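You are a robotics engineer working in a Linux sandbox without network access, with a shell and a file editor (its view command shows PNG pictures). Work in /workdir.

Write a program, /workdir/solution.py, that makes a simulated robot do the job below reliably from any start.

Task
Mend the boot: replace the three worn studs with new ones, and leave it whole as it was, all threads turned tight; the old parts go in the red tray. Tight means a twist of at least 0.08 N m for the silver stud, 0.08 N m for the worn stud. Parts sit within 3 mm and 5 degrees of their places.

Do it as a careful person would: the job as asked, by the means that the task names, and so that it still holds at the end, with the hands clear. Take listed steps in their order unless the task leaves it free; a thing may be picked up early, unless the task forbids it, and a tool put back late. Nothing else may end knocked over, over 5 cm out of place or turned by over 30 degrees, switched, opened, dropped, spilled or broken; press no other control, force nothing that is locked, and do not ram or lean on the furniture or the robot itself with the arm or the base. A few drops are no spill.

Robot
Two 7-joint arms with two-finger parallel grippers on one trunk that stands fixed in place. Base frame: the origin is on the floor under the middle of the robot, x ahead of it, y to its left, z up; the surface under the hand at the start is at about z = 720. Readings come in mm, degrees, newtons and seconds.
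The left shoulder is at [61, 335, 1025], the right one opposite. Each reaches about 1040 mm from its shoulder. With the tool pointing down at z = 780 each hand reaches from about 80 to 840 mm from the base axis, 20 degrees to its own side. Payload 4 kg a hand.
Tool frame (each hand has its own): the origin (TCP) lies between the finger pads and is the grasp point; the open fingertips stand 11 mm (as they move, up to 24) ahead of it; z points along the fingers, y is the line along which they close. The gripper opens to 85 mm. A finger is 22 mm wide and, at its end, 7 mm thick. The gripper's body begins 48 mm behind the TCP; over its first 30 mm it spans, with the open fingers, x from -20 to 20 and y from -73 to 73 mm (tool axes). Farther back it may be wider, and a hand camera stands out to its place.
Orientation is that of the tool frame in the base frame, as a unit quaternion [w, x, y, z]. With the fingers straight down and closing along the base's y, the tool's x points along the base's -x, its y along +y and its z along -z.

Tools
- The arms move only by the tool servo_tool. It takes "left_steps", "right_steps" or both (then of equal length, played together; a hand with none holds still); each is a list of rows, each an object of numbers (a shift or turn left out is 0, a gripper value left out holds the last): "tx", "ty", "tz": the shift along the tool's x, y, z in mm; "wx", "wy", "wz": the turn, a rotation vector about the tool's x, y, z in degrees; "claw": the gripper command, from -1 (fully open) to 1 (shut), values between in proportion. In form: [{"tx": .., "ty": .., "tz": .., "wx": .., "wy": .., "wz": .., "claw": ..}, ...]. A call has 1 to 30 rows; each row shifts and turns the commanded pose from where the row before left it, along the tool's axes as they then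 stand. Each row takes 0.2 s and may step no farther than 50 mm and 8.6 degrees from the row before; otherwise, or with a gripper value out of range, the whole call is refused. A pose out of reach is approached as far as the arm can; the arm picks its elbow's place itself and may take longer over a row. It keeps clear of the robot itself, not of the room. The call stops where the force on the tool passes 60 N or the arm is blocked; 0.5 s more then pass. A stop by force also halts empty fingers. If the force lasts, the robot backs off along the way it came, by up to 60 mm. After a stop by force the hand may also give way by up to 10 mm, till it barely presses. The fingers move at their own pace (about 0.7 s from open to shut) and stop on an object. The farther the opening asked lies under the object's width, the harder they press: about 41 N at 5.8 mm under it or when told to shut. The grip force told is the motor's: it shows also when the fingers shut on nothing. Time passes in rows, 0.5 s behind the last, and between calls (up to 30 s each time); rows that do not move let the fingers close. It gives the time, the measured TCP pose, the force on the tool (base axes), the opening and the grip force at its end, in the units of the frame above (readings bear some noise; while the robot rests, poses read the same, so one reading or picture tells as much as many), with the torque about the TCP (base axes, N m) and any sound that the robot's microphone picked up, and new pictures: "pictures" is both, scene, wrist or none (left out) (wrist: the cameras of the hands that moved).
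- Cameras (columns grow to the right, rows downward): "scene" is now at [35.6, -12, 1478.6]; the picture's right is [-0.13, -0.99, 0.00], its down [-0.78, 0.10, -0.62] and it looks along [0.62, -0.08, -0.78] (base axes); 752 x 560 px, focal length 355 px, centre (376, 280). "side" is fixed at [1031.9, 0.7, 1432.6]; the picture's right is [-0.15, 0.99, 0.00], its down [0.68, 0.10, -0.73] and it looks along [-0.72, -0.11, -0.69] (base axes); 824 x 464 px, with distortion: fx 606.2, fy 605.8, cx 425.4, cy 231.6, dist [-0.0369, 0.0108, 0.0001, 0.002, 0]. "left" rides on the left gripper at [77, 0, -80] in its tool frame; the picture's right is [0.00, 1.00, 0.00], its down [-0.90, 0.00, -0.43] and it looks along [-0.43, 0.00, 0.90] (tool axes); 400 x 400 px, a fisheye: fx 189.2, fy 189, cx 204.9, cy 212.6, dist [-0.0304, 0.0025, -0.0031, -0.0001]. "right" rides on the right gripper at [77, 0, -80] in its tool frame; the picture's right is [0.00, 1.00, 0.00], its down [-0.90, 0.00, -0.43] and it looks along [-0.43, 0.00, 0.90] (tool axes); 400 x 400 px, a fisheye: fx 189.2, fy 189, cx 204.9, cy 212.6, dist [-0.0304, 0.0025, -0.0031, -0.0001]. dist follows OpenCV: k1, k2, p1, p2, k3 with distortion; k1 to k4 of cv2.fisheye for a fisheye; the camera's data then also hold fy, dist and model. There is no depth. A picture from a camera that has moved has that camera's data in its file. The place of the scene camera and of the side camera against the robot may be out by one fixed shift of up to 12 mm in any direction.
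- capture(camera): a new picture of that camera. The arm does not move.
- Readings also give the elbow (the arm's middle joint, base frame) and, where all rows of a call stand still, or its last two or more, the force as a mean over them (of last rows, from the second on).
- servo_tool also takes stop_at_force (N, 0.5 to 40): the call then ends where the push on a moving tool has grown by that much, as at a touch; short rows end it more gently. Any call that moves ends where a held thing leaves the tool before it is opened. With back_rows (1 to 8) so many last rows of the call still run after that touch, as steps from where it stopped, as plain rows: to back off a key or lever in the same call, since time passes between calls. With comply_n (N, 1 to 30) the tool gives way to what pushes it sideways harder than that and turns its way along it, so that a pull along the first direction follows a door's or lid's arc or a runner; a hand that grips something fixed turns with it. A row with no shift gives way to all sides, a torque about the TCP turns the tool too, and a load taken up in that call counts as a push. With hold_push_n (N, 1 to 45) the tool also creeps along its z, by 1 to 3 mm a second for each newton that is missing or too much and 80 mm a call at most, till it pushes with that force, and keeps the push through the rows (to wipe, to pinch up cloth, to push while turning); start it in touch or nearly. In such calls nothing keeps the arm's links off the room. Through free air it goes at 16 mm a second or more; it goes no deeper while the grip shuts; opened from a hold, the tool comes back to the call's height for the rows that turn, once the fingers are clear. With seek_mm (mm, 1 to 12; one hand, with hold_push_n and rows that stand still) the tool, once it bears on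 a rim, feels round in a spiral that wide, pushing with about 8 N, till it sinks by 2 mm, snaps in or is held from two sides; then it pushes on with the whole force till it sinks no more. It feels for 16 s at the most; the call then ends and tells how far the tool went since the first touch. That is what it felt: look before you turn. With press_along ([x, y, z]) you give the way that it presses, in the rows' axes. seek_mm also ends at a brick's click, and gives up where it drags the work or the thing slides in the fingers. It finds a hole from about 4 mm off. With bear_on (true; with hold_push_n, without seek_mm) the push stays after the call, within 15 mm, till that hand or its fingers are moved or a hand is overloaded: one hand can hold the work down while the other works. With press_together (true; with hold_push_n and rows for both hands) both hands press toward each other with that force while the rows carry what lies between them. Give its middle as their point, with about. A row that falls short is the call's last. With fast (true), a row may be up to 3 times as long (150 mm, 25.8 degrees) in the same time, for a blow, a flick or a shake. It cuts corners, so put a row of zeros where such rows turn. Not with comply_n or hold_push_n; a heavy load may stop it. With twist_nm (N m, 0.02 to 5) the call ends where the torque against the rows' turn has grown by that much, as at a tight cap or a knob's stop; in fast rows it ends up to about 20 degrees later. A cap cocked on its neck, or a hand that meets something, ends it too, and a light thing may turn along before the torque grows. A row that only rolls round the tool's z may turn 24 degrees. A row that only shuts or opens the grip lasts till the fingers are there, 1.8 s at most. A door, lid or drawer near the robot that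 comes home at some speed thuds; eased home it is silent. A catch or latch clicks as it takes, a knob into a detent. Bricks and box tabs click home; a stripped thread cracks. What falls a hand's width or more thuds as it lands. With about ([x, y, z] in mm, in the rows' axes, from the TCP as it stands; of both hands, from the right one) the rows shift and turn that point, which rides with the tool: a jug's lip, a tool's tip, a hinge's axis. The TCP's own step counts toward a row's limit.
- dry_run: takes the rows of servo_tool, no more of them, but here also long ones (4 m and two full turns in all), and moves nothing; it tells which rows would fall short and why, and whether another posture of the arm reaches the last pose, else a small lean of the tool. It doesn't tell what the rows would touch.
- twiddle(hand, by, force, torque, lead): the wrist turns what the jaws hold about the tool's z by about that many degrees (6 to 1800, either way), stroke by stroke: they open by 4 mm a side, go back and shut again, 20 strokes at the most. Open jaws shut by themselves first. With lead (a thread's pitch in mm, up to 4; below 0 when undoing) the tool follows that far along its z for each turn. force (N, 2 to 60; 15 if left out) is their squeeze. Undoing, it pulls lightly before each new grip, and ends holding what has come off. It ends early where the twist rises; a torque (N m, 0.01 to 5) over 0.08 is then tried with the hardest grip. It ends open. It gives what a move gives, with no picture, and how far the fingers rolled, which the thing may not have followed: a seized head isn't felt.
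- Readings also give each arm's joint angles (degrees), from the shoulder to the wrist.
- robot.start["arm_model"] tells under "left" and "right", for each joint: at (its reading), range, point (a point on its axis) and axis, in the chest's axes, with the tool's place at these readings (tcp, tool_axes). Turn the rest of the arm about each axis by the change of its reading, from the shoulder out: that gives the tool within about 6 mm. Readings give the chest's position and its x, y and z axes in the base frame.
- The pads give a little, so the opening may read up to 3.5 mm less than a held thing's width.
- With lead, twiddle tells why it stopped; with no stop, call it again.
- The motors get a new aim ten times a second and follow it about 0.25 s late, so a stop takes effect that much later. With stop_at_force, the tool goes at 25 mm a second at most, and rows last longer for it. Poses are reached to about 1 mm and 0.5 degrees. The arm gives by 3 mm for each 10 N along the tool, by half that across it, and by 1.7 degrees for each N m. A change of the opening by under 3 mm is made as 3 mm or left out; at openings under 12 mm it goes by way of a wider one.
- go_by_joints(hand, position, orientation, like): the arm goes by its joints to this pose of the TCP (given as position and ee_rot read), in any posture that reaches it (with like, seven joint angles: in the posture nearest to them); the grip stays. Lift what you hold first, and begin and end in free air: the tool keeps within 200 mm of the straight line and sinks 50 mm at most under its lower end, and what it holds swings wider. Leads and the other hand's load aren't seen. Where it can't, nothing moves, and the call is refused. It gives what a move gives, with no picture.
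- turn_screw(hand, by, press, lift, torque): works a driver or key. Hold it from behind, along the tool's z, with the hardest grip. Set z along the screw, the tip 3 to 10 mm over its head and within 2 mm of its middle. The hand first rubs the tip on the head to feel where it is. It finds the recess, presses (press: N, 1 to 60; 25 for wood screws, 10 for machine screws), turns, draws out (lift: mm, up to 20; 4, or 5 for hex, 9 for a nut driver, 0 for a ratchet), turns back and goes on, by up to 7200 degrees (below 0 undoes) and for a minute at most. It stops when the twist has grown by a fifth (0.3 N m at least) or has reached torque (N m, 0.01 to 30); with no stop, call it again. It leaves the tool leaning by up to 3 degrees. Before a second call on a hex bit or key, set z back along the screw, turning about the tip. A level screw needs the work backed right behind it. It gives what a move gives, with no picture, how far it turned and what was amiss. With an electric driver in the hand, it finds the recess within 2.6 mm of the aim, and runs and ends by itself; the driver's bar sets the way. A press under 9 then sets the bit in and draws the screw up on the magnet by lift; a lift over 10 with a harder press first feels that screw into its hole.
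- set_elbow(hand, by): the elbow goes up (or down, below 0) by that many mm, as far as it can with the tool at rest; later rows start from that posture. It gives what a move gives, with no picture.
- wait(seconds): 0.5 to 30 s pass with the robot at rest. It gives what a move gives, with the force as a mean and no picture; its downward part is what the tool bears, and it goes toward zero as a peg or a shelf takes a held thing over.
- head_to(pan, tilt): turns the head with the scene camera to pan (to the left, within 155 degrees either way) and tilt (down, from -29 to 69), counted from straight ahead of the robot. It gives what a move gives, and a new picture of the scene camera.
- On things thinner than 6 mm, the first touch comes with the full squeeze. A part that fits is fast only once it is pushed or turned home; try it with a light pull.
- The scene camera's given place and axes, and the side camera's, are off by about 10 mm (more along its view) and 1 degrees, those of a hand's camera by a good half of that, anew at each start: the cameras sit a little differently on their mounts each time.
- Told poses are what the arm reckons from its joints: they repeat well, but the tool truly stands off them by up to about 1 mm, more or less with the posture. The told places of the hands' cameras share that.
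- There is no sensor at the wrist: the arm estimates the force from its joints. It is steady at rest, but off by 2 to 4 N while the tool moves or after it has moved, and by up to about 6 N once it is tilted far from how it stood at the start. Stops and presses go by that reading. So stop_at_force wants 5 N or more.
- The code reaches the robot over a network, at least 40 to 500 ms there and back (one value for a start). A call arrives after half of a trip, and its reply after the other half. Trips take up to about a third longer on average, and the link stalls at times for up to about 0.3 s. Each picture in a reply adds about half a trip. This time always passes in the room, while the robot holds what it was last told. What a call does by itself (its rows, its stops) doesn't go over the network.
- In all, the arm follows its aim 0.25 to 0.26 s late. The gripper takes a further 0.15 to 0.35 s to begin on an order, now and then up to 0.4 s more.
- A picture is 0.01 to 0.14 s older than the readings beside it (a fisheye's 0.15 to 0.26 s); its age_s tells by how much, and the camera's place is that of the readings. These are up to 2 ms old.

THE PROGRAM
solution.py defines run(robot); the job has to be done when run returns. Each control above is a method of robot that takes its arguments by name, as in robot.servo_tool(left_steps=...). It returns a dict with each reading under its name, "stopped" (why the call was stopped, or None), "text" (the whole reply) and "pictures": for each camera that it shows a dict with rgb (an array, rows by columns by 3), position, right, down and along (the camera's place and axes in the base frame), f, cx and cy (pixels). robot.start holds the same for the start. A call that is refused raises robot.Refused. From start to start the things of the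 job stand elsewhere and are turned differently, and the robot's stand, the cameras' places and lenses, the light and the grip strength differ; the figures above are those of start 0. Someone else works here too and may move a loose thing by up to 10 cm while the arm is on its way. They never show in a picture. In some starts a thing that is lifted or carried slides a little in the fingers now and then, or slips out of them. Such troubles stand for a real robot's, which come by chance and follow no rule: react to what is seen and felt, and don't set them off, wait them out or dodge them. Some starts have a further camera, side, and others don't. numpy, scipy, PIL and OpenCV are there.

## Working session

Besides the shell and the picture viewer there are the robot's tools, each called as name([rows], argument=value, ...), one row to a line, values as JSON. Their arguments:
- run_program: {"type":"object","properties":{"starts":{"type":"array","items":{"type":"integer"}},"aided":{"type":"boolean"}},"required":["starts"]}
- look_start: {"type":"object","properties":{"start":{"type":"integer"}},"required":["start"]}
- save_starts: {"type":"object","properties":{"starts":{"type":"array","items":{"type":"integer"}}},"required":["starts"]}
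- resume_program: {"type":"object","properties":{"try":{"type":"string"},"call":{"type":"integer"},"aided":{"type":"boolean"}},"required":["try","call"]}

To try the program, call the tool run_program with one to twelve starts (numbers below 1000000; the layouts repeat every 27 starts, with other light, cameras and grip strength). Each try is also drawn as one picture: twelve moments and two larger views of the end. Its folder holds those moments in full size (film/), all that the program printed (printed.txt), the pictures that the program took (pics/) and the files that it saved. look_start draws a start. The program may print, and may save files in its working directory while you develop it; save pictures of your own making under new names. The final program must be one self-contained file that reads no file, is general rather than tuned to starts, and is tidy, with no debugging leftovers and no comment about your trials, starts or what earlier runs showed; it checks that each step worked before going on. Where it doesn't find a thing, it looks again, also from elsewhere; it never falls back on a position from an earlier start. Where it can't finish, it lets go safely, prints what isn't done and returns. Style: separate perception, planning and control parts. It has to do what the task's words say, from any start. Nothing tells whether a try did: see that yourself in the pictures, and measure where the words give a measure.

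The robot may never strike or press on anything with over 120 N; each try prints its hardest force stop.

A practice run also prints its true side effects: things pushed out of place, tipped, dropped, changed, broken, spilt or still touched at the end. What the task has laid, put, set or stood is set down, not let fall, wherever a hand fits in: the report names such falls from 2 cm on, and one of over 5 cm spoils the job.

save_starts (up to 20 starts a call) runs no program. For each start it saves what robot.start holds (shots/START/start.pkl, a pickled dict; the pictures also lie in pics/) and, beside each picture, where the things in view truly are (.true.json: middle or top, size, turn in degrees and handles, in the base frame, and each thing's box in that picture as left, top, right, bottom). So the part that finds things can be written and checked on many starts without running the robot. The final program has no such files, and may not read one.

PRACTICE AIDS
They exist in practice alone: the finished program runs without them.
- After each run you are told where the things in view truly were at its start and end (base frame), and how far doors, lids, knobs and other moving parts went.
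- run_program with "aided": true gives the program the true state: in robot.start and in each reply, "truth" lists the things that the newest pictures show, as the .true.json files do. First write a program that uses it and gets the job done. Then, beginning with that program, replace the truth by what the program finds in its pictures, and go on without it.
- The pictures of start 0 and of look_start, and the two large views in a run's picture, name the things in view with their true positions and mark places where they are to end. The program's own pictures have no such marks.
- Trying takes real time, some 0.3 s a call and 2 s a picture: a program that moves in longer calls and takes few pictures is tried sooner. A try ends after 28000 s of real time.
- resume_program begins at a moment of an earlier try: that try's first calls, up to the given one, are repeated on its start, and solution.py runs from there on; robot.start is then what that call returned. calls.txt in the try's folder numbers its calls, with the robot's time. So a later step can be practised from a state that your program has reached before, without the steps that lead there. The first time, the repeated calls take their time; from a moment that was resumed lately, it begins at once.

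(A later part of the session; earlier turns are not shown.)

```bash
cd /workdir && ls && ls src && wc -l src/*.py && diff -r src src_v33; cat build.sh
```

```text
build.sh
dev
m1.png
m2.png
pics
runs
shots
solution.py
src
src_v19
src_v21
src_v22
src_v24
src_v25
src_v26
src_v28
src_v33
start0
summ.py
00_head.py
10_geometry.py
20_view.py
22_boot.py
24_stud.py
26_search.py
30_room.py
34_plans.py
40_arm.py
44_skills.py
48_rig.py
50_job.py
    68 src/00_head.py
   123 src/10_geometry.py
    92 src/20_view.py
   139 src/22_boot.py
   257 src/24_stud.py
   195 src/26_search.py
   237 src/30_room.py
   292 src/34_plans.py
   137 src/40_arm.py
   188 src/44_skills.py
   197 src/48_rig.py
   304 src/50_job.py
  2229 total
diff -r src/26_search.py src_v33/26_search.py
175c175
<     if shown.mean() < 0.05 or red[shown].mean() < 0.6:
---
>     if shown.mean() < 0.25 or red[shown].mean() < 0.6:
#!/bin/bash
# build.sh [hook files...]: joins src/*.py into lib.py, and lib.py plus hooks into solution.py
cd /workdir
python - "$@" <<'P'
import glob,sys
s='\n\n\n'.join(open(f).read().strip('\n') for f in sorted(glob.glob('src/*.py')))+'\n'
open('dev/lib.py','w').write(s)
if sys.argv[1:]!=['lib']:
    open('solution.py','w').write(s+''.join('\n\n'+open(f).read() for f in sys.argv[1:]))
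P
```

```bash
cd /workdir && cat src/50_job.py
```

```text
# ======================================================================================================
# The job
# ======================================================================================================

BROWN = 0.12        # the least brownness of a worn stud in the sole
PATIENCE = 9        # the most setbacks in one chore


class Job:
    """The steps of the job, what is left of it, and what to do after a setback."""

    def __init__(self, robot):
        self.rig = Rig(robot)
        self.sockets = {}           # for each socket with a worn stud at first: 'worn', 'open', 'started' or 'done'
        self.strays = 0             # how many worn studs are neither in the boot nor in the tray
        self.standing = None        # where a new stud stands in the block
        self.candidates = []        # the loose new studs that the last survey may show
        self.tried = []             # the places of the studs that were gone for
        self.failed_grasps = []

    @property
    def arm(self):
        return self.rig.arm

    @property
    def bench(self):
        return self.rig.bench

    # ---- loose studs

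    def take_stock(self):
        self.rig.survey()
        self.candidates = self.rig.candidates('new')
        self.bench.loose = [stud for weight, stud in self.candidates[:WORN_STUDS + 1]
                            if weight > 0.08 and stud.score > SURE]

    def next_of(self, candidates, kind):
        """Takes the likeliest stud off a list and returns its place; each vain try there counts against it."""
        if not candidates:
            raise Trouble(f'no loose {kind} stud is to be seen')
        weights = [weight * 0.4 ** sum(apart(stud.middle, place) < 12 for place in self.tried)
                   for weight, stud in candidates]
        self.tried.append(candidates.pop(np.argmax(weights))[1].middle)
        return self.tried[-1]

    def gripped(self, stud):
        """Notes how a stud sits in the fingers that have just shut on it."""
        held = self.arm.pose.inverse() * stud.pose
        self.arm.load = Stud.at(stud.kind, held.shifted((0, -held(SHAPES[stud.kind].middle)[1], 0)))
        self.bench.forget(stud.middle)
        self.candidates = [pair for pair in self.candidates if apart(pair[1].middle, stud.middle) > 15]

    def pick(self, stud, bound_for):
        """Grips a loose stud, with the arm that has the best grasp and can take it where it is bound."""
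        rig, bench = self.rig, self.bench
        arms = [arm for arm in rig.arms if arm is self.arm or arm.linkage.strain([bound_for]) < REACH + 50]
        planners = [plan_pick] + [plan_reaching_in] * (bench.into_plate(stud.middle) > -BY_THE_STAND)
        plans = [(plan[0] + 2 * (arm is not self.arm), arm, *plan[1:]) for arm in arms for planner in planners
                 if (plan := planner(arm.linkage, bench, stud, self.failed_grasps))]
        if not plans:
            raise Trouble('there is no room to grip the stud')
        _, arm, pose, opening, way = min(plans, key=lambda plan: plan[0])
        rig.use(arm)
        self.failed_grasps.append(pose)
        rig.go(way[0], opening, stud.middle)
        with gone_in(arm, way):
            rig.still_there(stud)
            descend(arm, pose)
            take(arm, least=11)
            self.gripped(stud)
            if bench.on_sole(stud.middle):
                check_loose(arm)
        check_held(arm)
        self.failed_grasps.pop()

    def lay_on_block(self):
        """Lays the held stud on the block; returns its place there."""
        arm, held, bench = self.arm, self.arm.load, self.bench
        raiser = min(self.rig.arms, key=lambda arm: arm.linkage.strain([bench.block.p]))
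        pose = plan_laying(arm.linkage, raiser.linkage, bench, held.pose)
        self.rig.hover(pose, 25)
        touch_down(arm, pose)
        check_held(arm)
        place = arm.pose(held.middle)
        let_go(arm, RAISE_OPENING)
        return place

    def raise_stud(self, stud):
        """Takes a stud that lies flat on the block and stands it in a hole; returns its place there."""
        rig, arm, ground = self.rig, self.arm, self.bench.block.p[2]
        rig.go(raising_grasp(stud.pose, ground).shifted(25 * UP), RAISE_OPENING, stud.middle)
        stud = rig.still_there(stud)
        rise = skim_down(arm, raising_grasp(stud.pose, ground))
        take(arm)
        self.gripped(Stud.at('new', resting('new', stud.middle, azimuth(-arm.pose.z), 90, ground + rise)))
        arm.rise(arm.pose.p[2] + 30)
        check_held(arm)
        pose, hole = plan_standing(arm.linkage, self.bench, arm.load.pose, azimuth(arm.pose.z))
        rig.go(pose.shifted(20 * UP))
        stand_in_hole(arm, pose)
        return hole + 6 * UP

    def stand_new_stud(self):
        """Brings a new stud to stand in the block."""
        rig, bench = self.rig, self.bench
        place = self.lay_on_block() if self.arm.load else self.next_of(self.candidates, 'new')
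        for _ in range(6):
            rig.use(rig.nearest_arm(place, bench.block.p))
            stud = rig.examine('new', place)
            if bench.in_hole(stud):
                self.standing = stud.middle
                return
            raisers = [arm for arm in rig.arms if can_raise(arm.linkage, bench, stud)]
            if raisers:
                rig.use(min(raisers, key=lambda arm: arm.linkage.strain([place])))
                place = self.raise_stud(stud)
            else:
                self.pick(stud, bench.block.p)
                place = self.lay_on_block()
        raise Trouble('the new stud will not stand in the block')

    def put_in_tray(self):
        rig, arm = self.rig, self.arm
        pose, opening = plan_drop(arm.linkage, self.bench, arm.load.pose, rig.look_in_tray())
        rig.hover(pose, 40)
        rig.check_tray()
        arm.move([pose.shifted(30 * UP), None])
        touch_down(arm, pose)
        check_held(arm)
        rig.check_tray()
        let_go(arm, opening)
        self.strays -= 1

    def count_strays(self):
        taken_out = sum(state != 'worn' for state in self.sockets.values())
        self.strays = max(taken_out - len(self.rig.look_in_tray()), 0)

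    def clear_stray(self):
        """Takes a worn stud that is in the hand, or has got away, to the tray."""
        rig, bench = self.rig, self.bench
        if not self.arm.load:
            self.count_strays()
            if not self.strays:
                return
            place = self.next_of([pair for pair in rig.candidates('worn') if not bench.in_tray(pair[1].middle)], 'worn')
            rig.use(rig.nearest_arm(place, bench.tray.p))
            self.pick(rig.examine('worn', place), bench.tray.p)
        self.put_in_tray()

    # ---- the sockets

    def note(self, index, state):
        """Notes a socket's new state; whatever is in a socket does not count as a loose stud."""
        self.sockets[index] = state
        self.bench.vacant = [index for index, state in self.sockets.items() if state == 'open']
        self.candidates = [pair for pair in self.candidates if not self.bench.in_socket(pair[1].middle)]

    def reach_stud(self, turning, stud, way):
        """Brings the open fingers round the stud in a socket; returns their facing."""
        facing = turning.first(stud.heading + 90, way)
        self.rig.hover(turning.grip(facing), 30, turning.OPENING, turning.foot)
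        descend(self.arm, turning.grip(facing))
        return facing

    def remove_worn(self, index, turning, stud):
        unscrew(self.arm, turning, self.reach_stud(turning, stud, 1))
        self.arm.load = turning.stud_at_mouth('worn')
        self.note(index, 'open')
        self.strays += 1
        self.put_in_tray()

    def bring_new(self, index, turning):
        """Takes the stud that stands in the block and starts it in a socket; returns the fingers' facing."""
        rig, arm, grip_height = self.rig, self.arm, 1.5
        place, self.standing = self.standing, None
        stud = rig.examine('new', place)
        if not self.bench.in_hole(stud):
            raise Trouble('the new stud no longer stands in the block')
        pose, opening = plan_lifting(arm.linkage, self.bench, stud, turning, grip_height)
        rig.go(pose.shifted(30 * UP), opening, stud.middle)
        descend(arm, pose)
        take(arm, most=FLATS + 1)
        self.gripped(stud)
        self.note(index, 'started')
        rig.hover(turning.grip(turning.high), 40)
        rig.go(turning.grip(turning.high, grip_height + PIN_LENGTH + SLIDE + 4), without=turning.foot)
        return start_thread(arm, turning, grip_height)

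    def resume_new(self, turning, stud):
        """Sees to it that the new stud left in a socket sits in the thread; returns the fingers' facing."""
        arm = self.arm
        facing = self.reach_stud(turning, stud, -1)
        take(arm)
        if not comes_free(arm, turning, facing):
            return facing
        arm.load = turning.stud_at_mouth('new')
        self.rig.go(turning.grip(turning.high, SLIDE + 6), without=turning.foot)
        return start_thread(arm, turning, 2.5 - PIN_LENGTH)

    def advance(self, index):
        """Takes the work on a socket one step on, going by what is seen there."""
        rig, bench, state = self.rig, self.bench, self.sockets[index]
        if self.arm.load or self.standing is None and state != 'started':
            self.stand_new_stud()
        places = [bench.socket(index) + 10 * UP, bench.block.p]
        if state == 'worn' and bench.tray:
            places.append(bench.tray.p)
        rig.use(rig.nearest_arm(*places))
        stud = rig.inspect_socket(index)
        turning = plan_turning(self.arm.linkage, bench, bench.socket(index))
        if stud and stud.kind == 'worn':
            self.remove_worn(index, turning, stud)
        elif stud and state == 'worn':
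            raise Trouble('it is not clear what is in the socket')
        elif not stud and (state == 'worn' or self.standing is None):
            self.strays += state == 'worn'
            self.note(index, 'open')
            raise Trouble('a stud has left its socket')
        else:
            facing = self.resume_new(turning, stud) if stud else self.bring_new(index, turning)
            self.arm.load = None
            tighten(self.arm, turning, facing)
            self.arm.rise(self.arm.pose.p[2] + 35)
            self.note(index, 'done')

    # ---- the whole

    def begin(self):
        """Finds the things, and the sockets with worn studs, the nearest first."""
        self.rig.find_bench()
        self.take_stock()
        worn = np.argsort(brownness(self.rig.views, self.bench.boot, self.rig.white))[-WORN_STUDS:].tolist()
        worn.sort(key=lambda index: self.arm.linkage.strain([self.bench.socket(index)]))
        self.sockets = dict.fromkeys(worn, 'worn')

    def review(self):
        """Looks the finished work over, and notes what is amiss."""
        self.take_stock()
        for index in np.flatnonzero(brownness(self.rig.views, self.bench.boot, self.rig.white) > BROWN).tolist():
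            self.note(index, 'worn')
        self.count_strays()

    def chores(self):
        """What is left to do: 'begin', 'stray', or sockets by their index. What is in the hand comes first."""
        if not self.sockets:
            return ['begin']
        sockets = [index for index, state in self.sockets.items() if state != 'done']
        if self.arm.load:
            return ['stray'] if self.arm.load.kind == 'worn' else sockets
        return ['stray'] * bool(self.strays) + sockets

    def recover(self, chore):
        """Gets the hand clear after a setback and looks again; with a stud in it, only every other time."""
        self.arm.back_off()
        if not self.arm.load:
            self.rig.park(self.arm)
        if chore not in ('begin', 'review') and not (self.arm.load and self.rig.attempt % 2):
            self.take_stock()

    def work(self):
        """Does chore after chore, and turns to another one where setbacks pile up."""
        steps = {'begin': self.begin, 'review': self.review, 'stray': self.clear_stray}
        setbacks, upset, reviewed = Counter(), False, False
        while self.chores() or not reviewed:
            chore = min(self.chores() or ['review'], key=lambda chore: setbacks[chore] // 3)
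            if setbacks[chore] >= PATIENCE:
                break
            self.rig.attempt = setbacks[chore]
            try:
                if upset:
                    upset = False
                    self.recover(chore)
                    continue
                steps.get(chore, functools.partial(self.advance, chore))()
                reviewed = chore == 'review'
            except Exception as trouble:
                print(f'Setback: {trouble}.')
                setbacks[chore] += 1
                upset = True

    def end(self):
        """Sets down what the hand still holds, takes both arms out of the way and tells what is not done."""
        try:
            if not self.arm.parked:
                self.arm.back_off()
            if self.arm.load:
                self.lay_on_block()
        except Exception as trouble:
            print(f'The last stud could not be set down: {trouble}.')
        for arm in self.rig.arms:
            self.rig.park(arm)
        if not self.sockets:
            print('Not done: the things were not found, so no stud is changed.')
        for index, state in self.sockets.items():
            if state != 'done':
                print(f'Not done: socket {index + 1} has no tight new stud.')
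        if self.strays:
            print(f'Not done: worn studs missing from the tray: {self.strays}.')


def run(robot):
    job = Job(robot)
    job.work()
    job.end()
```

```bash
cd /workdir && cat src/00_head.py src/34_plans.py
```

```text
"""Mend the boot: change its three worn studs for new ones.

The new studs lie about on their sides. Each is laid on the drilled block, taken from there with a leaning
hand and stood in one of the block's holes, where it can be gripped from above and screwed into the boot.

Parts of this file: measures, geometry, perception, planning, control, and the job itself.
Lengths are in mm, angles in degrees, forces in N; places are in the robot's base frame unless said otherwise.
"""
import contextlib
import functools
import itertools
import math
from collections import Counter, defaultdict
from dataclasses import dataclass, field, replace

import cv2
import numpy as np
from scipy import ndimage
from scipy.optimize import least_squares, minimize
from scipy.spatial.transform import Rotation

# ======================================================================================================
# Measures of the things and of the robot
# ======================================================================================================

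TABLE_ABOUT = 720.0                       # the true height is measured on the block
BOARD_TOP, BLOCK_TOP, PLATE_TOP, SOLE_TOP = 9.0, 21.0, 23.0, 132.0      # above the table

# In the boot's frame: x runs from heel to toe, z is up.
SOLE_WIDTHS = np.array([                  # x, least y, greatest y
    (-144, -9, 7), (-135, -23, 21), (-115, -33, 31), (-90, -35, 33), (-60, -34.5, 29.5), (-20, -36, 24),
    (0, -39, 27), (30, -47, 39), (50, -49.5, 45.5), (80, -46, 46), (100, -39.5, 43), (120, -29, 33),
    (143, -12, 16)])
SOLE = np.vstack([SOLE_WIDTHS[:, [0, 1]], SOLE_WIDTHS[::-1, [0, 2]]])
SOCKETS = np.array([(92, -24.5), (92, 27.5), (35, -31.5), (35, 27.5), (-108, -21), (-108, 21)])
UPPERS = ((SOLE * (1.03, 1.1), 40.0),     # the boot narrows under its sole, down to the collar: outline, depth
          (SOLE * (1.0, 0.9), 58.0),
          (SOLE[SOLE[:, 0] <= 0] * (0.97, 0.72), 83.0))
POSTS, POST_RADIUS = ((80, 0), (-85, 0)), 16.0
STRIPE = (-37.0, -4.0, 42.7, 8.0)         # boxes: middle x, middle y, half length, half width
PLATE = (0.0, 0.0, 121.0, 52.0)
BY_THE_STAND = 25.0                       # this near to the plate, the boot is in the way of an upright hand
BLOCK_FROM_BOOT = (150.0, -150.5)         # about; the boot's stand is loose on the board

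# In the block's frame.
BLOCK = (0.0, 0.0, 75.0, 45.0)
BOARD = (-150.0, 100.0, 260.0, 165.0)
HOLES = np.array([(x, y, 0.0) for y in (-25, 25) for x in (-50, 0, 50)])

TRAY_HALF = (60.0, 45.0)
TRAY_RIM, TRAY_FLOOR, TRAY_WALL = 22.0, 4.0, 4.0

# A stud's frame: the origin is under the middle of its hexagon, z runs to its tip, x across two flats.
FLATS, CORNERS, HEX_HEIGHT = 17.0, 19.6, 9.0
PIN_LENGTH, PIN_RADIUS = 5.0, 2.2
CONE = {'new': (8.0, 7.0, 5.0), 'worn': (4.0, 7.3, 6.3)}      # length, radius at the hexagon, at the tip
THREAD_TURN = 1660.0                      # from the thread's mouth to the seat
WORN_STUDS = 3

UPPER_ARM, FOREARM, WRIST_TO_TCP = 420.8, 314.4, 309.5
REACH, LEAST_STRETCH = 724.0, 275.0       # from shoulder to wrist, short of a straight arm and of a folded one
FINGERTIP, PAD_HALF = 24.0, 11.0
FULLY_OPEN = 85.0
CAMERA = (77.0, 0.0, -80.0)               # in tool axes


class Trouble(Exception):
    """A step did not work out."""
# ======================================================================================================
# Planning: views, grasps and turns
# ======================================================================================================

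def pose_to_view(linkage, spot, inward=False):
    """The tool pose that has its camera at `spot` and looking down, on the hand's far side or else the near one."""
    roll, lean = (135, 10) if inward else (0, 25)
    return linkage.within_reach(tool_with(spot, CAMERA, pointing(linkage.outward(spot) + roll, lean)), spot)


def pose_over_boot(linkage, bench):
    return pose_to_view(linkage, at_height(bench.boot.p - 60 * level(linkage.outward(bench.boot.p)), bench.table + 360))


def survey_poses(linkage, bench, shift):
    """Poses from which the hand's camera sees both sides of the boot, the board and the table before it."""
    board = bench.block([(-320, 275), (-120, 275), (80, 250), (90, 0), (-120, 0), (-320, 0)])
    spots = [(spot - 35 * level(linkage.outward(spot)), False) for spot in board]
    spots += [(bench.boot.p - 300 * level(azimuth(bench.boot.p) + side), True) for side in (-25, 25)]
    poses = [pose_to_view(linkage, at_height(spot + shift, bench.table + 310), inward) for spot, inward in spots]
    return [pose for pose in poses
            if 330 < linkage.stretch(pose) <= REACH and abs(linkage.roll(pose)) < linkage.ROLL_LIMIT]


STEEP = ((25, 0), (60, 0), (0, 0))        # where in the tool's x and y a thing may be that the camera is to show
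SLANTED = (*STEEP, (120, 0), *itertools.product([55], (-70, 70, -100, 100, -135, 135)))


def poses_round(linkage, room, target, gap, rolls, nearest=60, offsets=STEEP):
    """Tool poses that show the target from near by, one for each roll of the wrist that leaves room."""
    chosen = []
    for roll in rolls:
        for depth, extra, offset in itertools.product(range(nearest, 260, 25), (0, -20, 20, -40, 40), offsets):
            R = pointing(linkage.outward(target) + roll + extra)
            pose = linkage.within_reach(tool_with(target, (*offset, depth), R), target)
            if (linkage.reaches(pose) and room.in_sight(pose(CAMERA), target)
                    and linkage.clearance(room, linkage.column(pose, room.top + 50), gap) > 15):
                chosen.append(pose)
                break
    return chosen


def cheapest(linkage, room, options, ground, enough=8.0):
    """Of options (cost, pose, opening, ...) the one that is cheap, in reach and has room from above, or None."""
    best, least = None, np.inf
    for cost, pose, opening, *more in sorted(options, key=lambda option: option[0]):
        if cost >= least:
            break
        total = cost if linkage.reaches(pose) else np.inf
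        for height in (pose.p[2], room.top + 50):
            if total < least:
                spare = min(linkage.clearance(room, linkage.column(pose, height), opening, ground + 1), enough)
                total = cost + 4 * (1 - spare / enough) ** 2 if spare >= 1 else np.inf
        if total < least:
            best, least = (total, pose, opening, *more), total
    return best


def lowest_tip(pose, gap):
    return pose(np.vstack(gripper_parts(gap)[:2]))[:, 2].min()


def plan_touch(linkage, bench, things, roll):
    """The pose with the fingertips on the block, away from the things on it: (pose, opening)."""
    spots = bench.block([(0, 0), (-30, 0), (30, 0)])
    spot = max(spots, key=lambda at: min([40] + [apart(at, thing) for thing in things]))
    options = []
    for turn in range(-120, 121, 30):
        pose = Pose(spot + FINGERTIP * UP, pointing(linkage.outward(spot) + turn))
        options.append((abs(turn - roll) / 400, linkage.within_reach(pose, spot), 14))
    best = cheapest(linkage, Room(bench), options, spot[2], 30)
    if best is None:
        raise Trouble('there is no room on the block')
    return best[1:]


def level_lean(axis):
    """The tool's lean at which an axis that is fixed in it lies level."""
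    return wrap(azimuth((axis[0], axis[2])), 180)


def pinches(stud, facings):
    """For each facing of the hand: (facing, the middle between the fingers' touches on the stud, its width)."""
    skin = stud.pose(SHAPES[stud.kind].edges[0])
    for facing in facings:
        along = skin @ level(facing + 90)
        touches = [skin[np.abs(along - end) < 0.5].mean(0) for end in (along.min(), along.max())]
        yield facing, np.mean(touches, axis=0), np.ptp(along)


def pinch_cost(stud, R, width, failed):
    """How poor a grip is with these tool axes: wide, like one that failed, or such that a new stud won't lie flat."""
    cost = width / 3 + sum(3 for pose in failed
                           if apart(pose.p, stud.middle) < 30 and angle_between(pose.R[:, 0], R[:, 0]) < 25)
    if stud.kind == 'new' and abs(stud.tilt - 90) > 10:
        cost += max(abs(level_lean(stud.pose.z @ R)) - 30, 0) / 8 if abs(stud.pose.z @ R[:, 1]) < 0.3 else 8
    return cost


def plan_pick(linkage, bench, stud, failed):
    """A grasp from above for a loose stud, as (cost, pose, opening, the way to it), or None.

    Where room is short, the stud lies off the middle of the pads, or nearer to one finger, which sweeps it in.
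    """
    room, ground = Room(bench, stud.middle), bench.height_at(stud.middle)
    facings = np.r_[stud.heading + np.arange(0, 360, 15), bench.block.yaw + np.arange(0, 360, 90)]
    spreads = [(14, 0), (9, 0), (5, 0), (8, 8), (8, -8), (8, 16), (8, -16)]
    options = []
    for (facing, target, width), lean, side_lean in itertools.product(
            pinches(stud, facings), (0, *np.outer((5, 10, 15, 20, 30, 40), (-1, 1)).flat), (0, -7, 7)):
        R = pointing(facing, lean, side_lean)
        if linkage.stretch(tool_with(target, (0, 0, FINGERTIP), R)) > REACH + 15:
            continue
        cost = pinch_cost(stud, R, width, failed) + abs(lean) / 15 + abs(side_lean) / 5
        cost += abs(wrap(facing - linkage.outward(target))) / 400
        for (spare, aside), along in itertools.product(spreads, (0, -3, 3, -5.5, 5.5, -8, 8)):
            opening = width + spare + 2 * abs(aside)
            dip = PAD_HALF * abs(R[2, 0]) + (opening / 2 + 7.5) * abs(R[2, 1]) + along * R[2, 0] + aside * R[2, 1]
            sink = min((target[2] - dip - ground - 1.5) / -R[2, 2], 10)
            if sink >= 3:
                options.append((cost + (14 - spare) / 8 + abs(aside) / 8 + (along / 5) ** 2,
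                                tool_with(target, (along, aside, FINGERTIP - sink), R), opening))
    best = cheapest(linkage, room, options, ground)
    return best and (*best, linkage.column(best[1], best[1].p[2] + 30)[-1:])


def plan_reaching_in(linkage, bench, stud, failed):
    """Like `plan_pick`, but with the hand leaning far outward, to get under the boot's edge.

    The wrist has to pass through straight for that, so the way starts upright and high, and is taken back after.
    """
    room, ground = Room(bench, stud.middle), bench.height_at(stud.middle)
    outward = linkage.outward(stud.middle)
    plans = []
    for (facing, target, width), lean, spare, aside in itertools.product(
            pinches(stud, outward + np.arange(-42, 43, 7)), (45, 58, 70), (14, 7), (0, -6, 6)):
        R, opening = pointing(facing, lean), width + spare + 2 * abs(aside)
        margin = min((target[2] - ground - 1.5) / (R[2, 0] - R[2, 2]), 8)
        pose = tool_with(target, (margin - PAD_HALF, aside, FINGERTIP - margin), R)
        before = pose.shifted(4 * UP - 65 * pose.z)
        high = at_height(before.p - 20 * level(facing), room.top + 30)
        way = [Pose(high, pointing(facing, share * lean)) for share in np.linspace(0, 1, 10)]
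        way += [Pose(place, R) for place in np.linspace(high, before.p, 5)[1:]]
        if (margin < 3 or not linkage.reaches(way[0]) or not LEAST_STRETCH < linkage.stretch(before)
                or linkage.stretch(pose) > REACH or linkage.clearance(room, way[::3], opening) < 6):
            continue
        inward = [Pose(place, R) for place in np.linspace(before.p, pose.p, 4)]
        room_left = min(linkage.clearance(room, inward, opening, ground + 1), 4)
        if room_left >= 1:
            cost = pinch_cost(stud, R, width, failed) + (14 - spare + abs(aside)) / 8 + (4 - room_left) / 2
            plans.append((cost + 2 + abs(lean - 58) / 20 + abs(facing - outward) / 60, pose, opening, way))
    return min(plans, key=lambda plan: plan[0], default=None)


RAISE_LEAN, RAISE_OPENING = 62.0, 32.0


def raising_grasp(stud_pose, ground):
    """The leaning grasp on a stud that lies flat: the fingertips take the hexagon and leave the pin free."""
    facing = azimuth(stud_pose.z) + 180
    reach = 2 * PAD_HALF * math.cos(math.radians(RAISE_LEAN)) - 1.4
    low_corner = at_height(stud_pose.p - reach * level(facing), ground + 0.8)
    return tool_with(low_corner, (-PAD_HALF, 0, FINGERTIP), pointing(facing, RAISE_LEAN))


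def raising_cost(linkage, room, stud_pose, ground):
    """How awkward the leaning grasp is for the arm; infinite where it cannot be made."""
    pose = raising_grasp(stud_pose, ground)
    twist, bend, _ = linkage.wrist_angles(pose)
    if not linkage.reaches(pose):
        return np.inf
    spare = linkage.clearance(room, [pose, pose.shifted(30 * UP)], RAISE_OPENING, ground + 1)
    if spare < 10:
        return np.inf
    return (max(linkage.stretch(pose) - 660, 0) / 40 + max(abs(twist) - 95, 0) / 20 + max(abs(bend - 75) - 20, 0) / 15
            + max(60 - spare, 0) / 25)


def can_raise(linkage, bench, stud):
    return (bench.on_block(stud.middle) and abs(stud.tilt - 90) < 10
            and raising_cost(linkage, Room(bench, stud.middle), stud.pose, bench.block.p[2]) < 4)


def plan_laying(linkage, raiser, bench, held):
    """The pose that lays a held new stud on the block, turned so that the arm `raiser` can raise it."""
    room, axis, ground, kind = Room(bench), held.z, bench.block.p[2], 'new'
    lean = np.clip(level_lean(axis), -30, 45) if abs(axis[1]) < 0.7 else 0
    options = []
    for spot, heading in itertools.product((-25, 25), range(0, 360, 10)):
        place = bench.block((spot, 0))
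        awkward = [raising_cost(raiser, room, resting(kind, place, heading + slack, 90, ground), ground)
                   for slack in (-12, 12)]
        R = pointing(heading - azimuth(pointing(0, lean) @ axis), lean)
        pose = linkage.within_reach(tool_with(place + 12 * UP, held(SHAPES[kind].middle), R), place + 12 * UP)
        lowest = min(lowest_tip(pose, RAISE_OPENING), (pose * held)(SHAPES[kind].edges[0])[:, 2].min())
        cost = min(max(awkward), 20) + (spot > 0) + abs(linkage.roll(pose)) / 400 + angle_between(pose.z, R[:, 2]) / 4
        options.append((cost, pose.shifted((ground - lowest) * UP), RAISE_OPENING))
    best = cheapest(linkage, room, options, ground, 20)
    if best is None:
        raise Trouble('there is no room on the block')
    return best[1]


def plan_standing(linkage, bench, held, facing):
    """The pose that has a held stud upright with its pin's end at the mouth of a hole: (pose, hole)."""
    lean = azimuth((-held.z[2], held.z[0]))
    options = []
    for hole, turn in itertools.product(bench.block(HOLES), (0, -30, 30, -60, 60)):
        pose = tool_with(hole, held((0, 0, -PIN_LENGTH)), pointing(facing + turn, lean))
        cost = abs(turn) / 60 + apart(hole, bench.block((-25, 0))) / 40 + apart(hole, linkage.shoulder) / 100
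        options.append((cost, pose, RAISE_OPENING, hole))
    best = cheapest(linkage, Room(bench), options, bench.block.p[2], 20)
    if best is None:
        raise Trouble("there is no room at the block's holes")
    return best[1], best[3]


def plan_drop(linkage, bench, held, taken):
    """The pose that sets a held worn stud on the tray's floor, away from the places taken: (pose, opening)."""
    tray, floor, shape, opening = bench.tray, bench.tray.p[2] + TRAY_FLOOR, SHAPES['worn'], 26
    options = []
    for x, y in itertools.product((-34, -17, 0, 17, 34), (-18, -9, 0, 9, 18)):
        place = tray((x, y))
        nearest = min([50] + [apart(place, other) for other in taken])
        for turn, lean in itertools.product(range(0, 360, 30), (0, 15, 30)) if nearest > 24 else ():
            pose = tool_with(place, held(shape.middle), pointing(tray.yaw + turn, lean))
            lowest = min(lowest_tip(pose, opening), (pose * held)(shape.edges[0])[:, 2].min())
            cost = (50 - nearest) / 10 + lean / 10 - math.hypot(x, y) / 30 + abs(linkage.roll(pose)) / 400
            options.append((cost, pose.shifted((floor - lowest) * UP), opening))
    best = cheapest(linkage, Room(bench), options, floor)
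    if best is None:
        raise Trouble('there is no room for the hand in the tray')
    return best[1:]


@dataclass
class Turning:
    """How a hand turns the upright stud whose axis goes through `foot`.

    The hand keeps its lean, faces between `low` and `high`, and has the stud at `offset` along the tool's x.
    """
    foot: np.ndarray
    lean: float
    offset: float
    low: float = 0.0
    high: float = 0.0
    OPENING = 25.0

    def grip(self, facing, height=2.0):
        """The grasp with the fingertips `height` above the foot."""
        rise = height + (self.offset + PAD_HALF) * math.sin(math.radians(self.lean))
        return tool_with(self.foot + rise * UP, (self.offset, 0, FINGERTIP), pointing(facing, self.lean))

    def arc(self, start, end, height=2.0):
        count = max(1, math.ceil(abs(end - start) / (8 if self.lean else 12) - 1e-6))
        return [self.grip(facing, height) for facing in np.linspace(start, end, count + 1)[1:]]

    def stud_at_mouth(self, kind):
        """In tool axes, the stud that is gripped at the sole while it stands at the mouth of its thread."""
        return Stud.at(kind, self.grip(0).inverse() * Pose.flat(*self.foot + (PIN_LENGTH - 0.5) * UP, 90))

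    def first(self, flats, way):
        """The facing at which a stroke starts, lined up with flats that are gripped at the facing `flats`."""
        return self.low + (flats - self.low + 1e-6) % 60 if way > 0 else self.high - (self.high - flats + 1e-6) % 60


def plan_turning(linkage, bench, foot):
    """The most upright way to turn the stud at `foot` in long enough strokes."""
    room, outward = Room(bench, foot), linkage.outward(foot)
    for lean, needed in ((0, 120), (12, 90), (20, 60), (28, 60), (28, 30)):
        turning = Turning(foot, lean, -4.0 if lean else 0.0)

        def free(turn):
            poses = [turning.grip(outward + side * turn, 10) for side in (-1, 1)]
            return (all(map(linkage.reaches, poses))
                    and linkage.clearance(room, poses, turning.OPENING, foot[2] + 20) > 5)

        half = 30 * len(list(itertools.takewhile(free, range(30, 151, 30))))
        if half >= needed:
            return replace(turning, low=outward - half, high=outward + half)
    raise Trouble('the socket is out of reach')


def plan_lifting(linkage, bench, stud, turning, height):
    """The grasp on a stud that stands in the block that suits its turning later on: (pose, opening)."""
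    at_hole = replace(turning, foot=stud.pose.p)
    options = [(abs(wrap(facing - turning.high)) / 400, at_hole.grip(facing, height), 30)
               for facing in stud.heading + np.arange(30, 360, 60)]
    best = cheapest(linkage, Room(bench, stud.middle), options, stud.pose.p[2], 15)
    if best is None:
        raise Trouble('there is no room to grip the stud in the block')
    return best[1:]
```

```bash
cd /workdir && cat src/40_arm.py src/44_skills.py
```

```text
# ======================================================================================================
# Control: moving one arm
# ======================================================================================================

SHUT = 0


class Arm:
    """One arm: its latest readings, the pose it was last told, and its basic moves."""

    def __init__(self, robot, side):
        self.robot, self.side = robot, side
        self.mirror = np.array([1, 1, 1, 1, 1, 1, 1] if side == 'right' else [-1, 1, -1, 1, -1, 1, -1])
        start = robot.start
        shoulder = np.array(start['arm_model'][side]['point'][1]) @ np.array(start['chest axes'])
        self.linkage = Linkage(shoulder + start['chest position'])
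        self.parked = self.closed = False
        self.mount = self.white = None      # the camera's error on its mount, and how it shows white
        self.load = None                    # the loose stud in the fingers, in tool axes
        self.read(start)
        self.aim = self.pose

    def read(self, reply):
        w, x, y, z = reply[self.side + '_ee_rot']
        self.pose = Pose(reply[self.side + '_position'], Rotation.from_quat([x, y, z, w]).as_matrix())
        self.gap = reply[self.side + '_finger_gap']
        self.force = np.array(reply[self.side + '_ft_force'])
        self.joints = reply[self.side + '_joint angles'] * self.mirror
        if not self.holding:
            self.load = None

    @property
    def holding(self):
        return self.closed and self.gap > 9

    def rows_to(self, pose):
        """The rows that take the commanded pose to this one."""
        shift, turn = self.aim.step_to(pose)
        rolling = length(turn[:2]) < 0.02 and length(shift[:2]) < 0.02
        if rolling:
            shift[:2] = turn[:2] = 0
        count = max(1, math.ceil(length(shift) / 48), math.ceil(length(turn) / (12.05 if rolling else 8.5)))
        rows = []
        for i in range(count):
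            step = shift @ spin(turn * i / count) / count
            rows.append(dict(zip(('tx', 'ty', 'tz', 'wx', 'wy', 'wz'), map(float, [*step, *turn / count]))))
        self.aim = self.aim * Pose(shift, spin(turn))
        return rows

    def play(self, steps, **options):
        """Goes through steps: a pose to go to, a number for an opening, or None to rest for a row.

        Returns why the arm was stopped, or None.
        """
        rows = []
        for step in steps:
            if isinstance(step, Pose):
                rows += self.rows_to(step)
            elif step is None:
                rows.append({})
            else:
                rows.append({'claw': float(1 - 2 * step / FULLY_OPEN)})
                self.closed = step == SHUT
        self.parked = False
        for first in range(0, len(rows), 30):
            reply = self.robot.servo_tool(**{self.side + '_steps': rows[first:first + 30]}, **options)
            self.read(reply)
            if reply['stopped']:
                self.aim = self.pose
                return reply['stopped']
        return None

    def move(self, steps, **options):
        """Plays steps that end in free air, where the measured pose corrects the commanded one."""
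        stopped = self.play(steps, **options)
        shift, turn = self.pose.step_to(self.aim)
        self.aim = self.pose * Pose(shift * min(0.6, 0.7 / (length(shift) + 1e-9)),
                                    spin(turn * min(0.6, 0.3 / (length(turn) + 1e-9))))
        return stopped

    def settle(self, pose, within=0.5):
        for _ in range(3):
            shift, turn = self.pose.step_to(pose)
            if length(shift) < within and length(turn) < 0.6:
                break
            self.move([pose, None])

    def travel(self, room, goal, gap=None):
        """Goes to a pose in free air, round the obstacles; with `gap`, the fingers first take that opening."""
        legs = self.linkage.route(room, self.aim, goal, gap or self.gap)
        steps = [step for leg in legs for step in (*leg, None)]
        if gap is not None and abs(gap - self.gap) > 2:
            steps.insert(len(legs[0]) if len(legs) > 1 and gap > self.gap else 0, gap)
        carrying = self.load is not None
        stopped = self.move(steps + [None])
        if carrying and not self.holding:
            raise Trouble('the stud slipped out of the fingers')
        shift, turn = self.pose.step_to(goal)
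        if length(shift) > 8 or length(turn) > 4:
            raise Trouble(f'the {self.side} hand did not get where it was sent ({stopped})')

    def swing_to(self, goal):
        """Goes by the joints to a pose well above everything, and takes the elbow-up posture there."""
        x, y, z, w = map(float, Rotation.from_matrix(goal.R).as_quat())
        like = self.linkage.joints(goal) * self.mirror
        try:
            self.read(self.robot.go_by_joints(hand=self.side, position=goal.p.tolist(), orientation=[w, x, y, z],
                                              like=like.tolist()))
        except self.robot.Refused:
            self.move(self.linkage.glide(self.aim, goal) + [None])
        self.aim = self.pose

    def rise(self, z):
        self.move(self.linkage.column(self.aim, z)[1:] + [None])

    def back_off(self):
        """Draws the hand up from whatever it was about; it keeps a loose stud and lets go of anything else."""
        self.aim = self.pose
        for _ in range(2):
            if self.closed and self.load is None:
                self.play([self.gap + 8] if self.gap < FULLY_OPEN - 8 else [FULLY_OPEN])
            if not self.play(self.linkage.column(self.aim, self.aim.p[2] + 30)[1:] + [None], stop_at_force=15):
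                break
            self.load = None

    def line(self, goal, step):
        """Poses along the straight line from the commanded pose, at most `step` apart."""
        count = max(1, math.ceil(length(goal.p - self.aim.p) / step))
        return [Pose(self.aim.p + (goal.p - self.aim.p) * (i + 1) / count, goal.R) for i in range(count)]

    def feel(self, goal, force=6.0, step=1.0):
        """Goes slowly toward a pose and tells whether it touched something on the way."""
        return self.play(self.line(goal, step), stop_at_force=force) is not None

    def look(self):
        picture = self.robot.capture(camera=self.side)['pictures'][self.side]
        return View(picture, self.mount, self.pose, self.gap)
# ======================================================================================================
# Control: what the fingers do
# ======================================================================================================

SLIDE = 11.0        # how far a stud may have slid down in the fingers
PULL = 5.0          # how far the arm is told to rise to draw on a stud; it gives, so this makes about 10 N


def descend(arm, pose):
    """Lowers the open hand to a pose that should be free."""
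    arm.play(arm.line(pose.shifted(4 * UP), 4), stop_at_force=14)
    if arm.pose.p[2] > pose.p[2] + 7 or apart(arm.pose.p, pose.p) > 4:
        raise Trouble('the fingers met something on the way down')
    arm.move([pose.shifted(3 * UP), None])
    arm.settle(pose.shifted(3 * UP))
    arm.move([pose, None])


@contextlib.contextmanager
def gone_in(arm, way):
    """Takes the hand along a way from its first pose, and back again whatever happens at the other end."""
    try:
        if len(way) > 1 and arm.move([*way[1:], None]):
            raise Trouble('the hand met something on its way')
        yield
    finally:
        if arm.closed and arm.load is None:
            arm.play([max(arm.gap + 8, 25)])
        arm.move([arm.aim.shifted(4 * UP), *way[::-1], None])


def take(arm, least=14.0, most=24.0):
    arm.play([SHUT])
    if not least < arm.gap < most:
        raise Trouble(f'the fingers shut to {arm.gap:.0f} mm, which is not a stud')


def touch_down(arm, pose, early=SLIDE, late=14.0):
    """Lowers the hand till it touches, which should be at about this pose; returns how much higher it was."""
    start = pose.shifted(early * UP)
    if arm.aim.p[2] > start.p[2] + 3 and arm.play(arm.line(start, 4), stop_at_force=12):
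        raise Trouble('the hand touched something too early')
    if not arm.feel(pose.shifted(-late * UP)):
        raise Trouble('the hand found nothing to touch')
    return arm.pose.p[2] - pose.p[2]


def skim_down(arm, pose):
    """Brings the fingertips just over the top that they should nearly touch at this pose; returns how much higher."""
    arm.settle(pose.shifted(22 * UP))
    rise = touch_down(arm, pose, early=4) + 0.8
    if abs(rise) > 3:
        raise Trouble('the fingers met something on the way down')
    arm.move([pose.shifted(rise * UP), None])
    arm.settle(pose.shifted(rise * UP))
    return rise


def let_go(arm, opening):
    arm.move([opening, *arm.linkage.column(arm.aim, arm.aim.p[2] + 35)[1:], None])


def check_held(arm):
    if not arm.holding:
        raise Trouble('the stud slipped out of the fingers')


def check_loose(arm):
    """Draws lightly on the stud that the fingers have taken, to be sure that it is not fast."""
    fast = arm.feel(arm.aim.shifted(12 * UP), force=9, step=2)
    check_held(arm)
    if fast:
        arm.load = None
        raise Trouble('the stud is not loose')


def stand_in_hole(arm, pose):
    """Feels the pin of a held stud into the hole at whose mouth it is at `pose`, and lets the stud go."""
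    ahead = level(swing_and_facing(pose.R)[1])
    aside = np.cross(UP, ahead)

    def probe(offset, above):
        goal = pose.shifted(offset[0] * ahead + offset[1] * aside)
        arm.move([arm.aim.shifted(max(goal.p[2] + above - arm.aim.p[2], 0) * UP), goal.shifted(above * UP), None])
        arm.settle(goal.shifted(above * UP))
        check_held(arm)
        return touch_down(arm, goal, early=above)

    flat = probe((7, 0), 8)
    for offset in ((0, 0), *ring(1.6, 6)[[0, 3, 1, 4, 2, 5]], *ring(3.0, 10)[[0, 5, 1, 6, 9, 4]]):
        if probe(offset, flat + 4) < flat - 1.0:
            let_go(arm, RAISE_OPENING)
            return
    raise Trouble('the pin did not find the hole')


def regrip(arm, turning, facing, start):
    """Opens at one facing and swings back to another."""
    arm.move([arm.pose, turning.OPENING, turning.grip(facing), *turning.arc(facing, start), None])


def comes_free(arm, turning, facing):
    """Draws on the stud that the fingers hold at the sole; if it comes along, lifts it clear of its socket."""
    grip = turning.grip(facing)
    arm.play([grip.shifted(PULL * UP), None, None])
    if arm.pose.p[2] - grip.p[2] > 0.6 * PULL and not arm.feel(grip.shifted((PULL + 10) * UP), force=9, step=2):
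        arm.play([None])
        check_held(arm)
        if arm.pose.p[2] - grip.p[2] > PULL + 6 and arm.force[2] > -6:
            return True
    check_held(arm)
    arm.play([grip])
    return False


def unscrew(arm, turning, facing):
    """Undoes the stud that the open fingers stand round, and ends holding it just above its socket."""
    turned = 0
    while turned < 2 * THREAD_TURN:
        arm.play([SHUT, turning.grip(facing, 2 + PULL), *turning.arc(facing, turning.high, 2 + PULL)])
        turned += turning.high - facing
        if comes_free(arm, turning, turning.high):
            return
        facing = turning.first(turning.high, 1)
        regrip(arm, turning, turning.high, facing)
    raise Trouble('the worn stud does not come off')


def start_thread(arm, turning, grip_height):
    """Sets the held stud on the socket and turns it till it holds against a pull. Returns the last facing."""
    for slid in (0, 0, 2.5, -2.5):
        way = replace(turning, offset=turning.offset + slid)
        contact = way.grip(way.high, grip_height + PIN_LENGTH)
        arm.settle(contact.shifted(SLIDE * UP))
        check_held(arm)
        height = grip_height + PIN_LENGTH + touch_down(arm, contact)
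        arm.play([way.grip(way.high, height - 3), *way.arc(way.high, way.low, height - 4)])
        pressed = arm.pose.p[2]
        arm.play([way.grip(way.low, height + PULL), None, None])
        check_held(arm)
        if arm.pose.p[2] - pressed < 2.7:
            return way.low
        arm.move([way.grip(way.low, height + 8), *way.arc(way.low, way.high, height + 8)])
    raise Trouble('the thread does not catch')


def seated(arm, turning, facing):
    """Turns on in small steps. A tight stud stays behind and wedges the shut fingers apart.

    Returns whether it did so, and the facing reached.
    """
    start = min(turning.high, (turning.low + turning.high) / 2 + 45)
    start -= (start - facing) % 60 if turning.high - turning.low > 120 else 0
    regrip(arm, turning, facing, start)
    take(arm)
    gaps = [arm.gap]
    for facing in np.arange(start - 5, max(start - 90, turning.low - 15), -5):
        arm.play([turning.grip(facing), None])
        gaps.append(arm.gap)
        if arm.gap > min(gaps) + 0.9:
            return True, facing
        if len(gaps) > 6 and np.ptp(gaps[-6:]) < 0.3:
            break
    return False, facing


def tighten(arm, turning, facing):
    """Turns the started stud in, stroke by stroke, till it is tight. Returns how far it turned."""
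    turned = 0
    while turned < 2 * THREAD_TURN:
        start = turning.first(facing, -1)
        regrip(arm, turning, facing, start)
        take(arm)
        flats, facing = min(arm.gap, FLATS + 0.3), start
        for end in (turning.low + 16, turning.low):
            stopped = arm.play(turning.arc(facing, end) + [None], twist_nm=0.3)
            check_held(arm)
            facing = end if not stopped else end + (swing_and_facing(arm.pose.R)[1] - end + 5) % 360 - 5
            if stopped or arm.gap > flats + 0.6:
                turned += start - facing
                tight, facing = seated(arm, turning, facing)
                if tight:
                    arm.move([turning.OPENING])
                    return turned
                break
        else:
            turned += start - facing
    raise Trouble('the new stud does not get tight')
```

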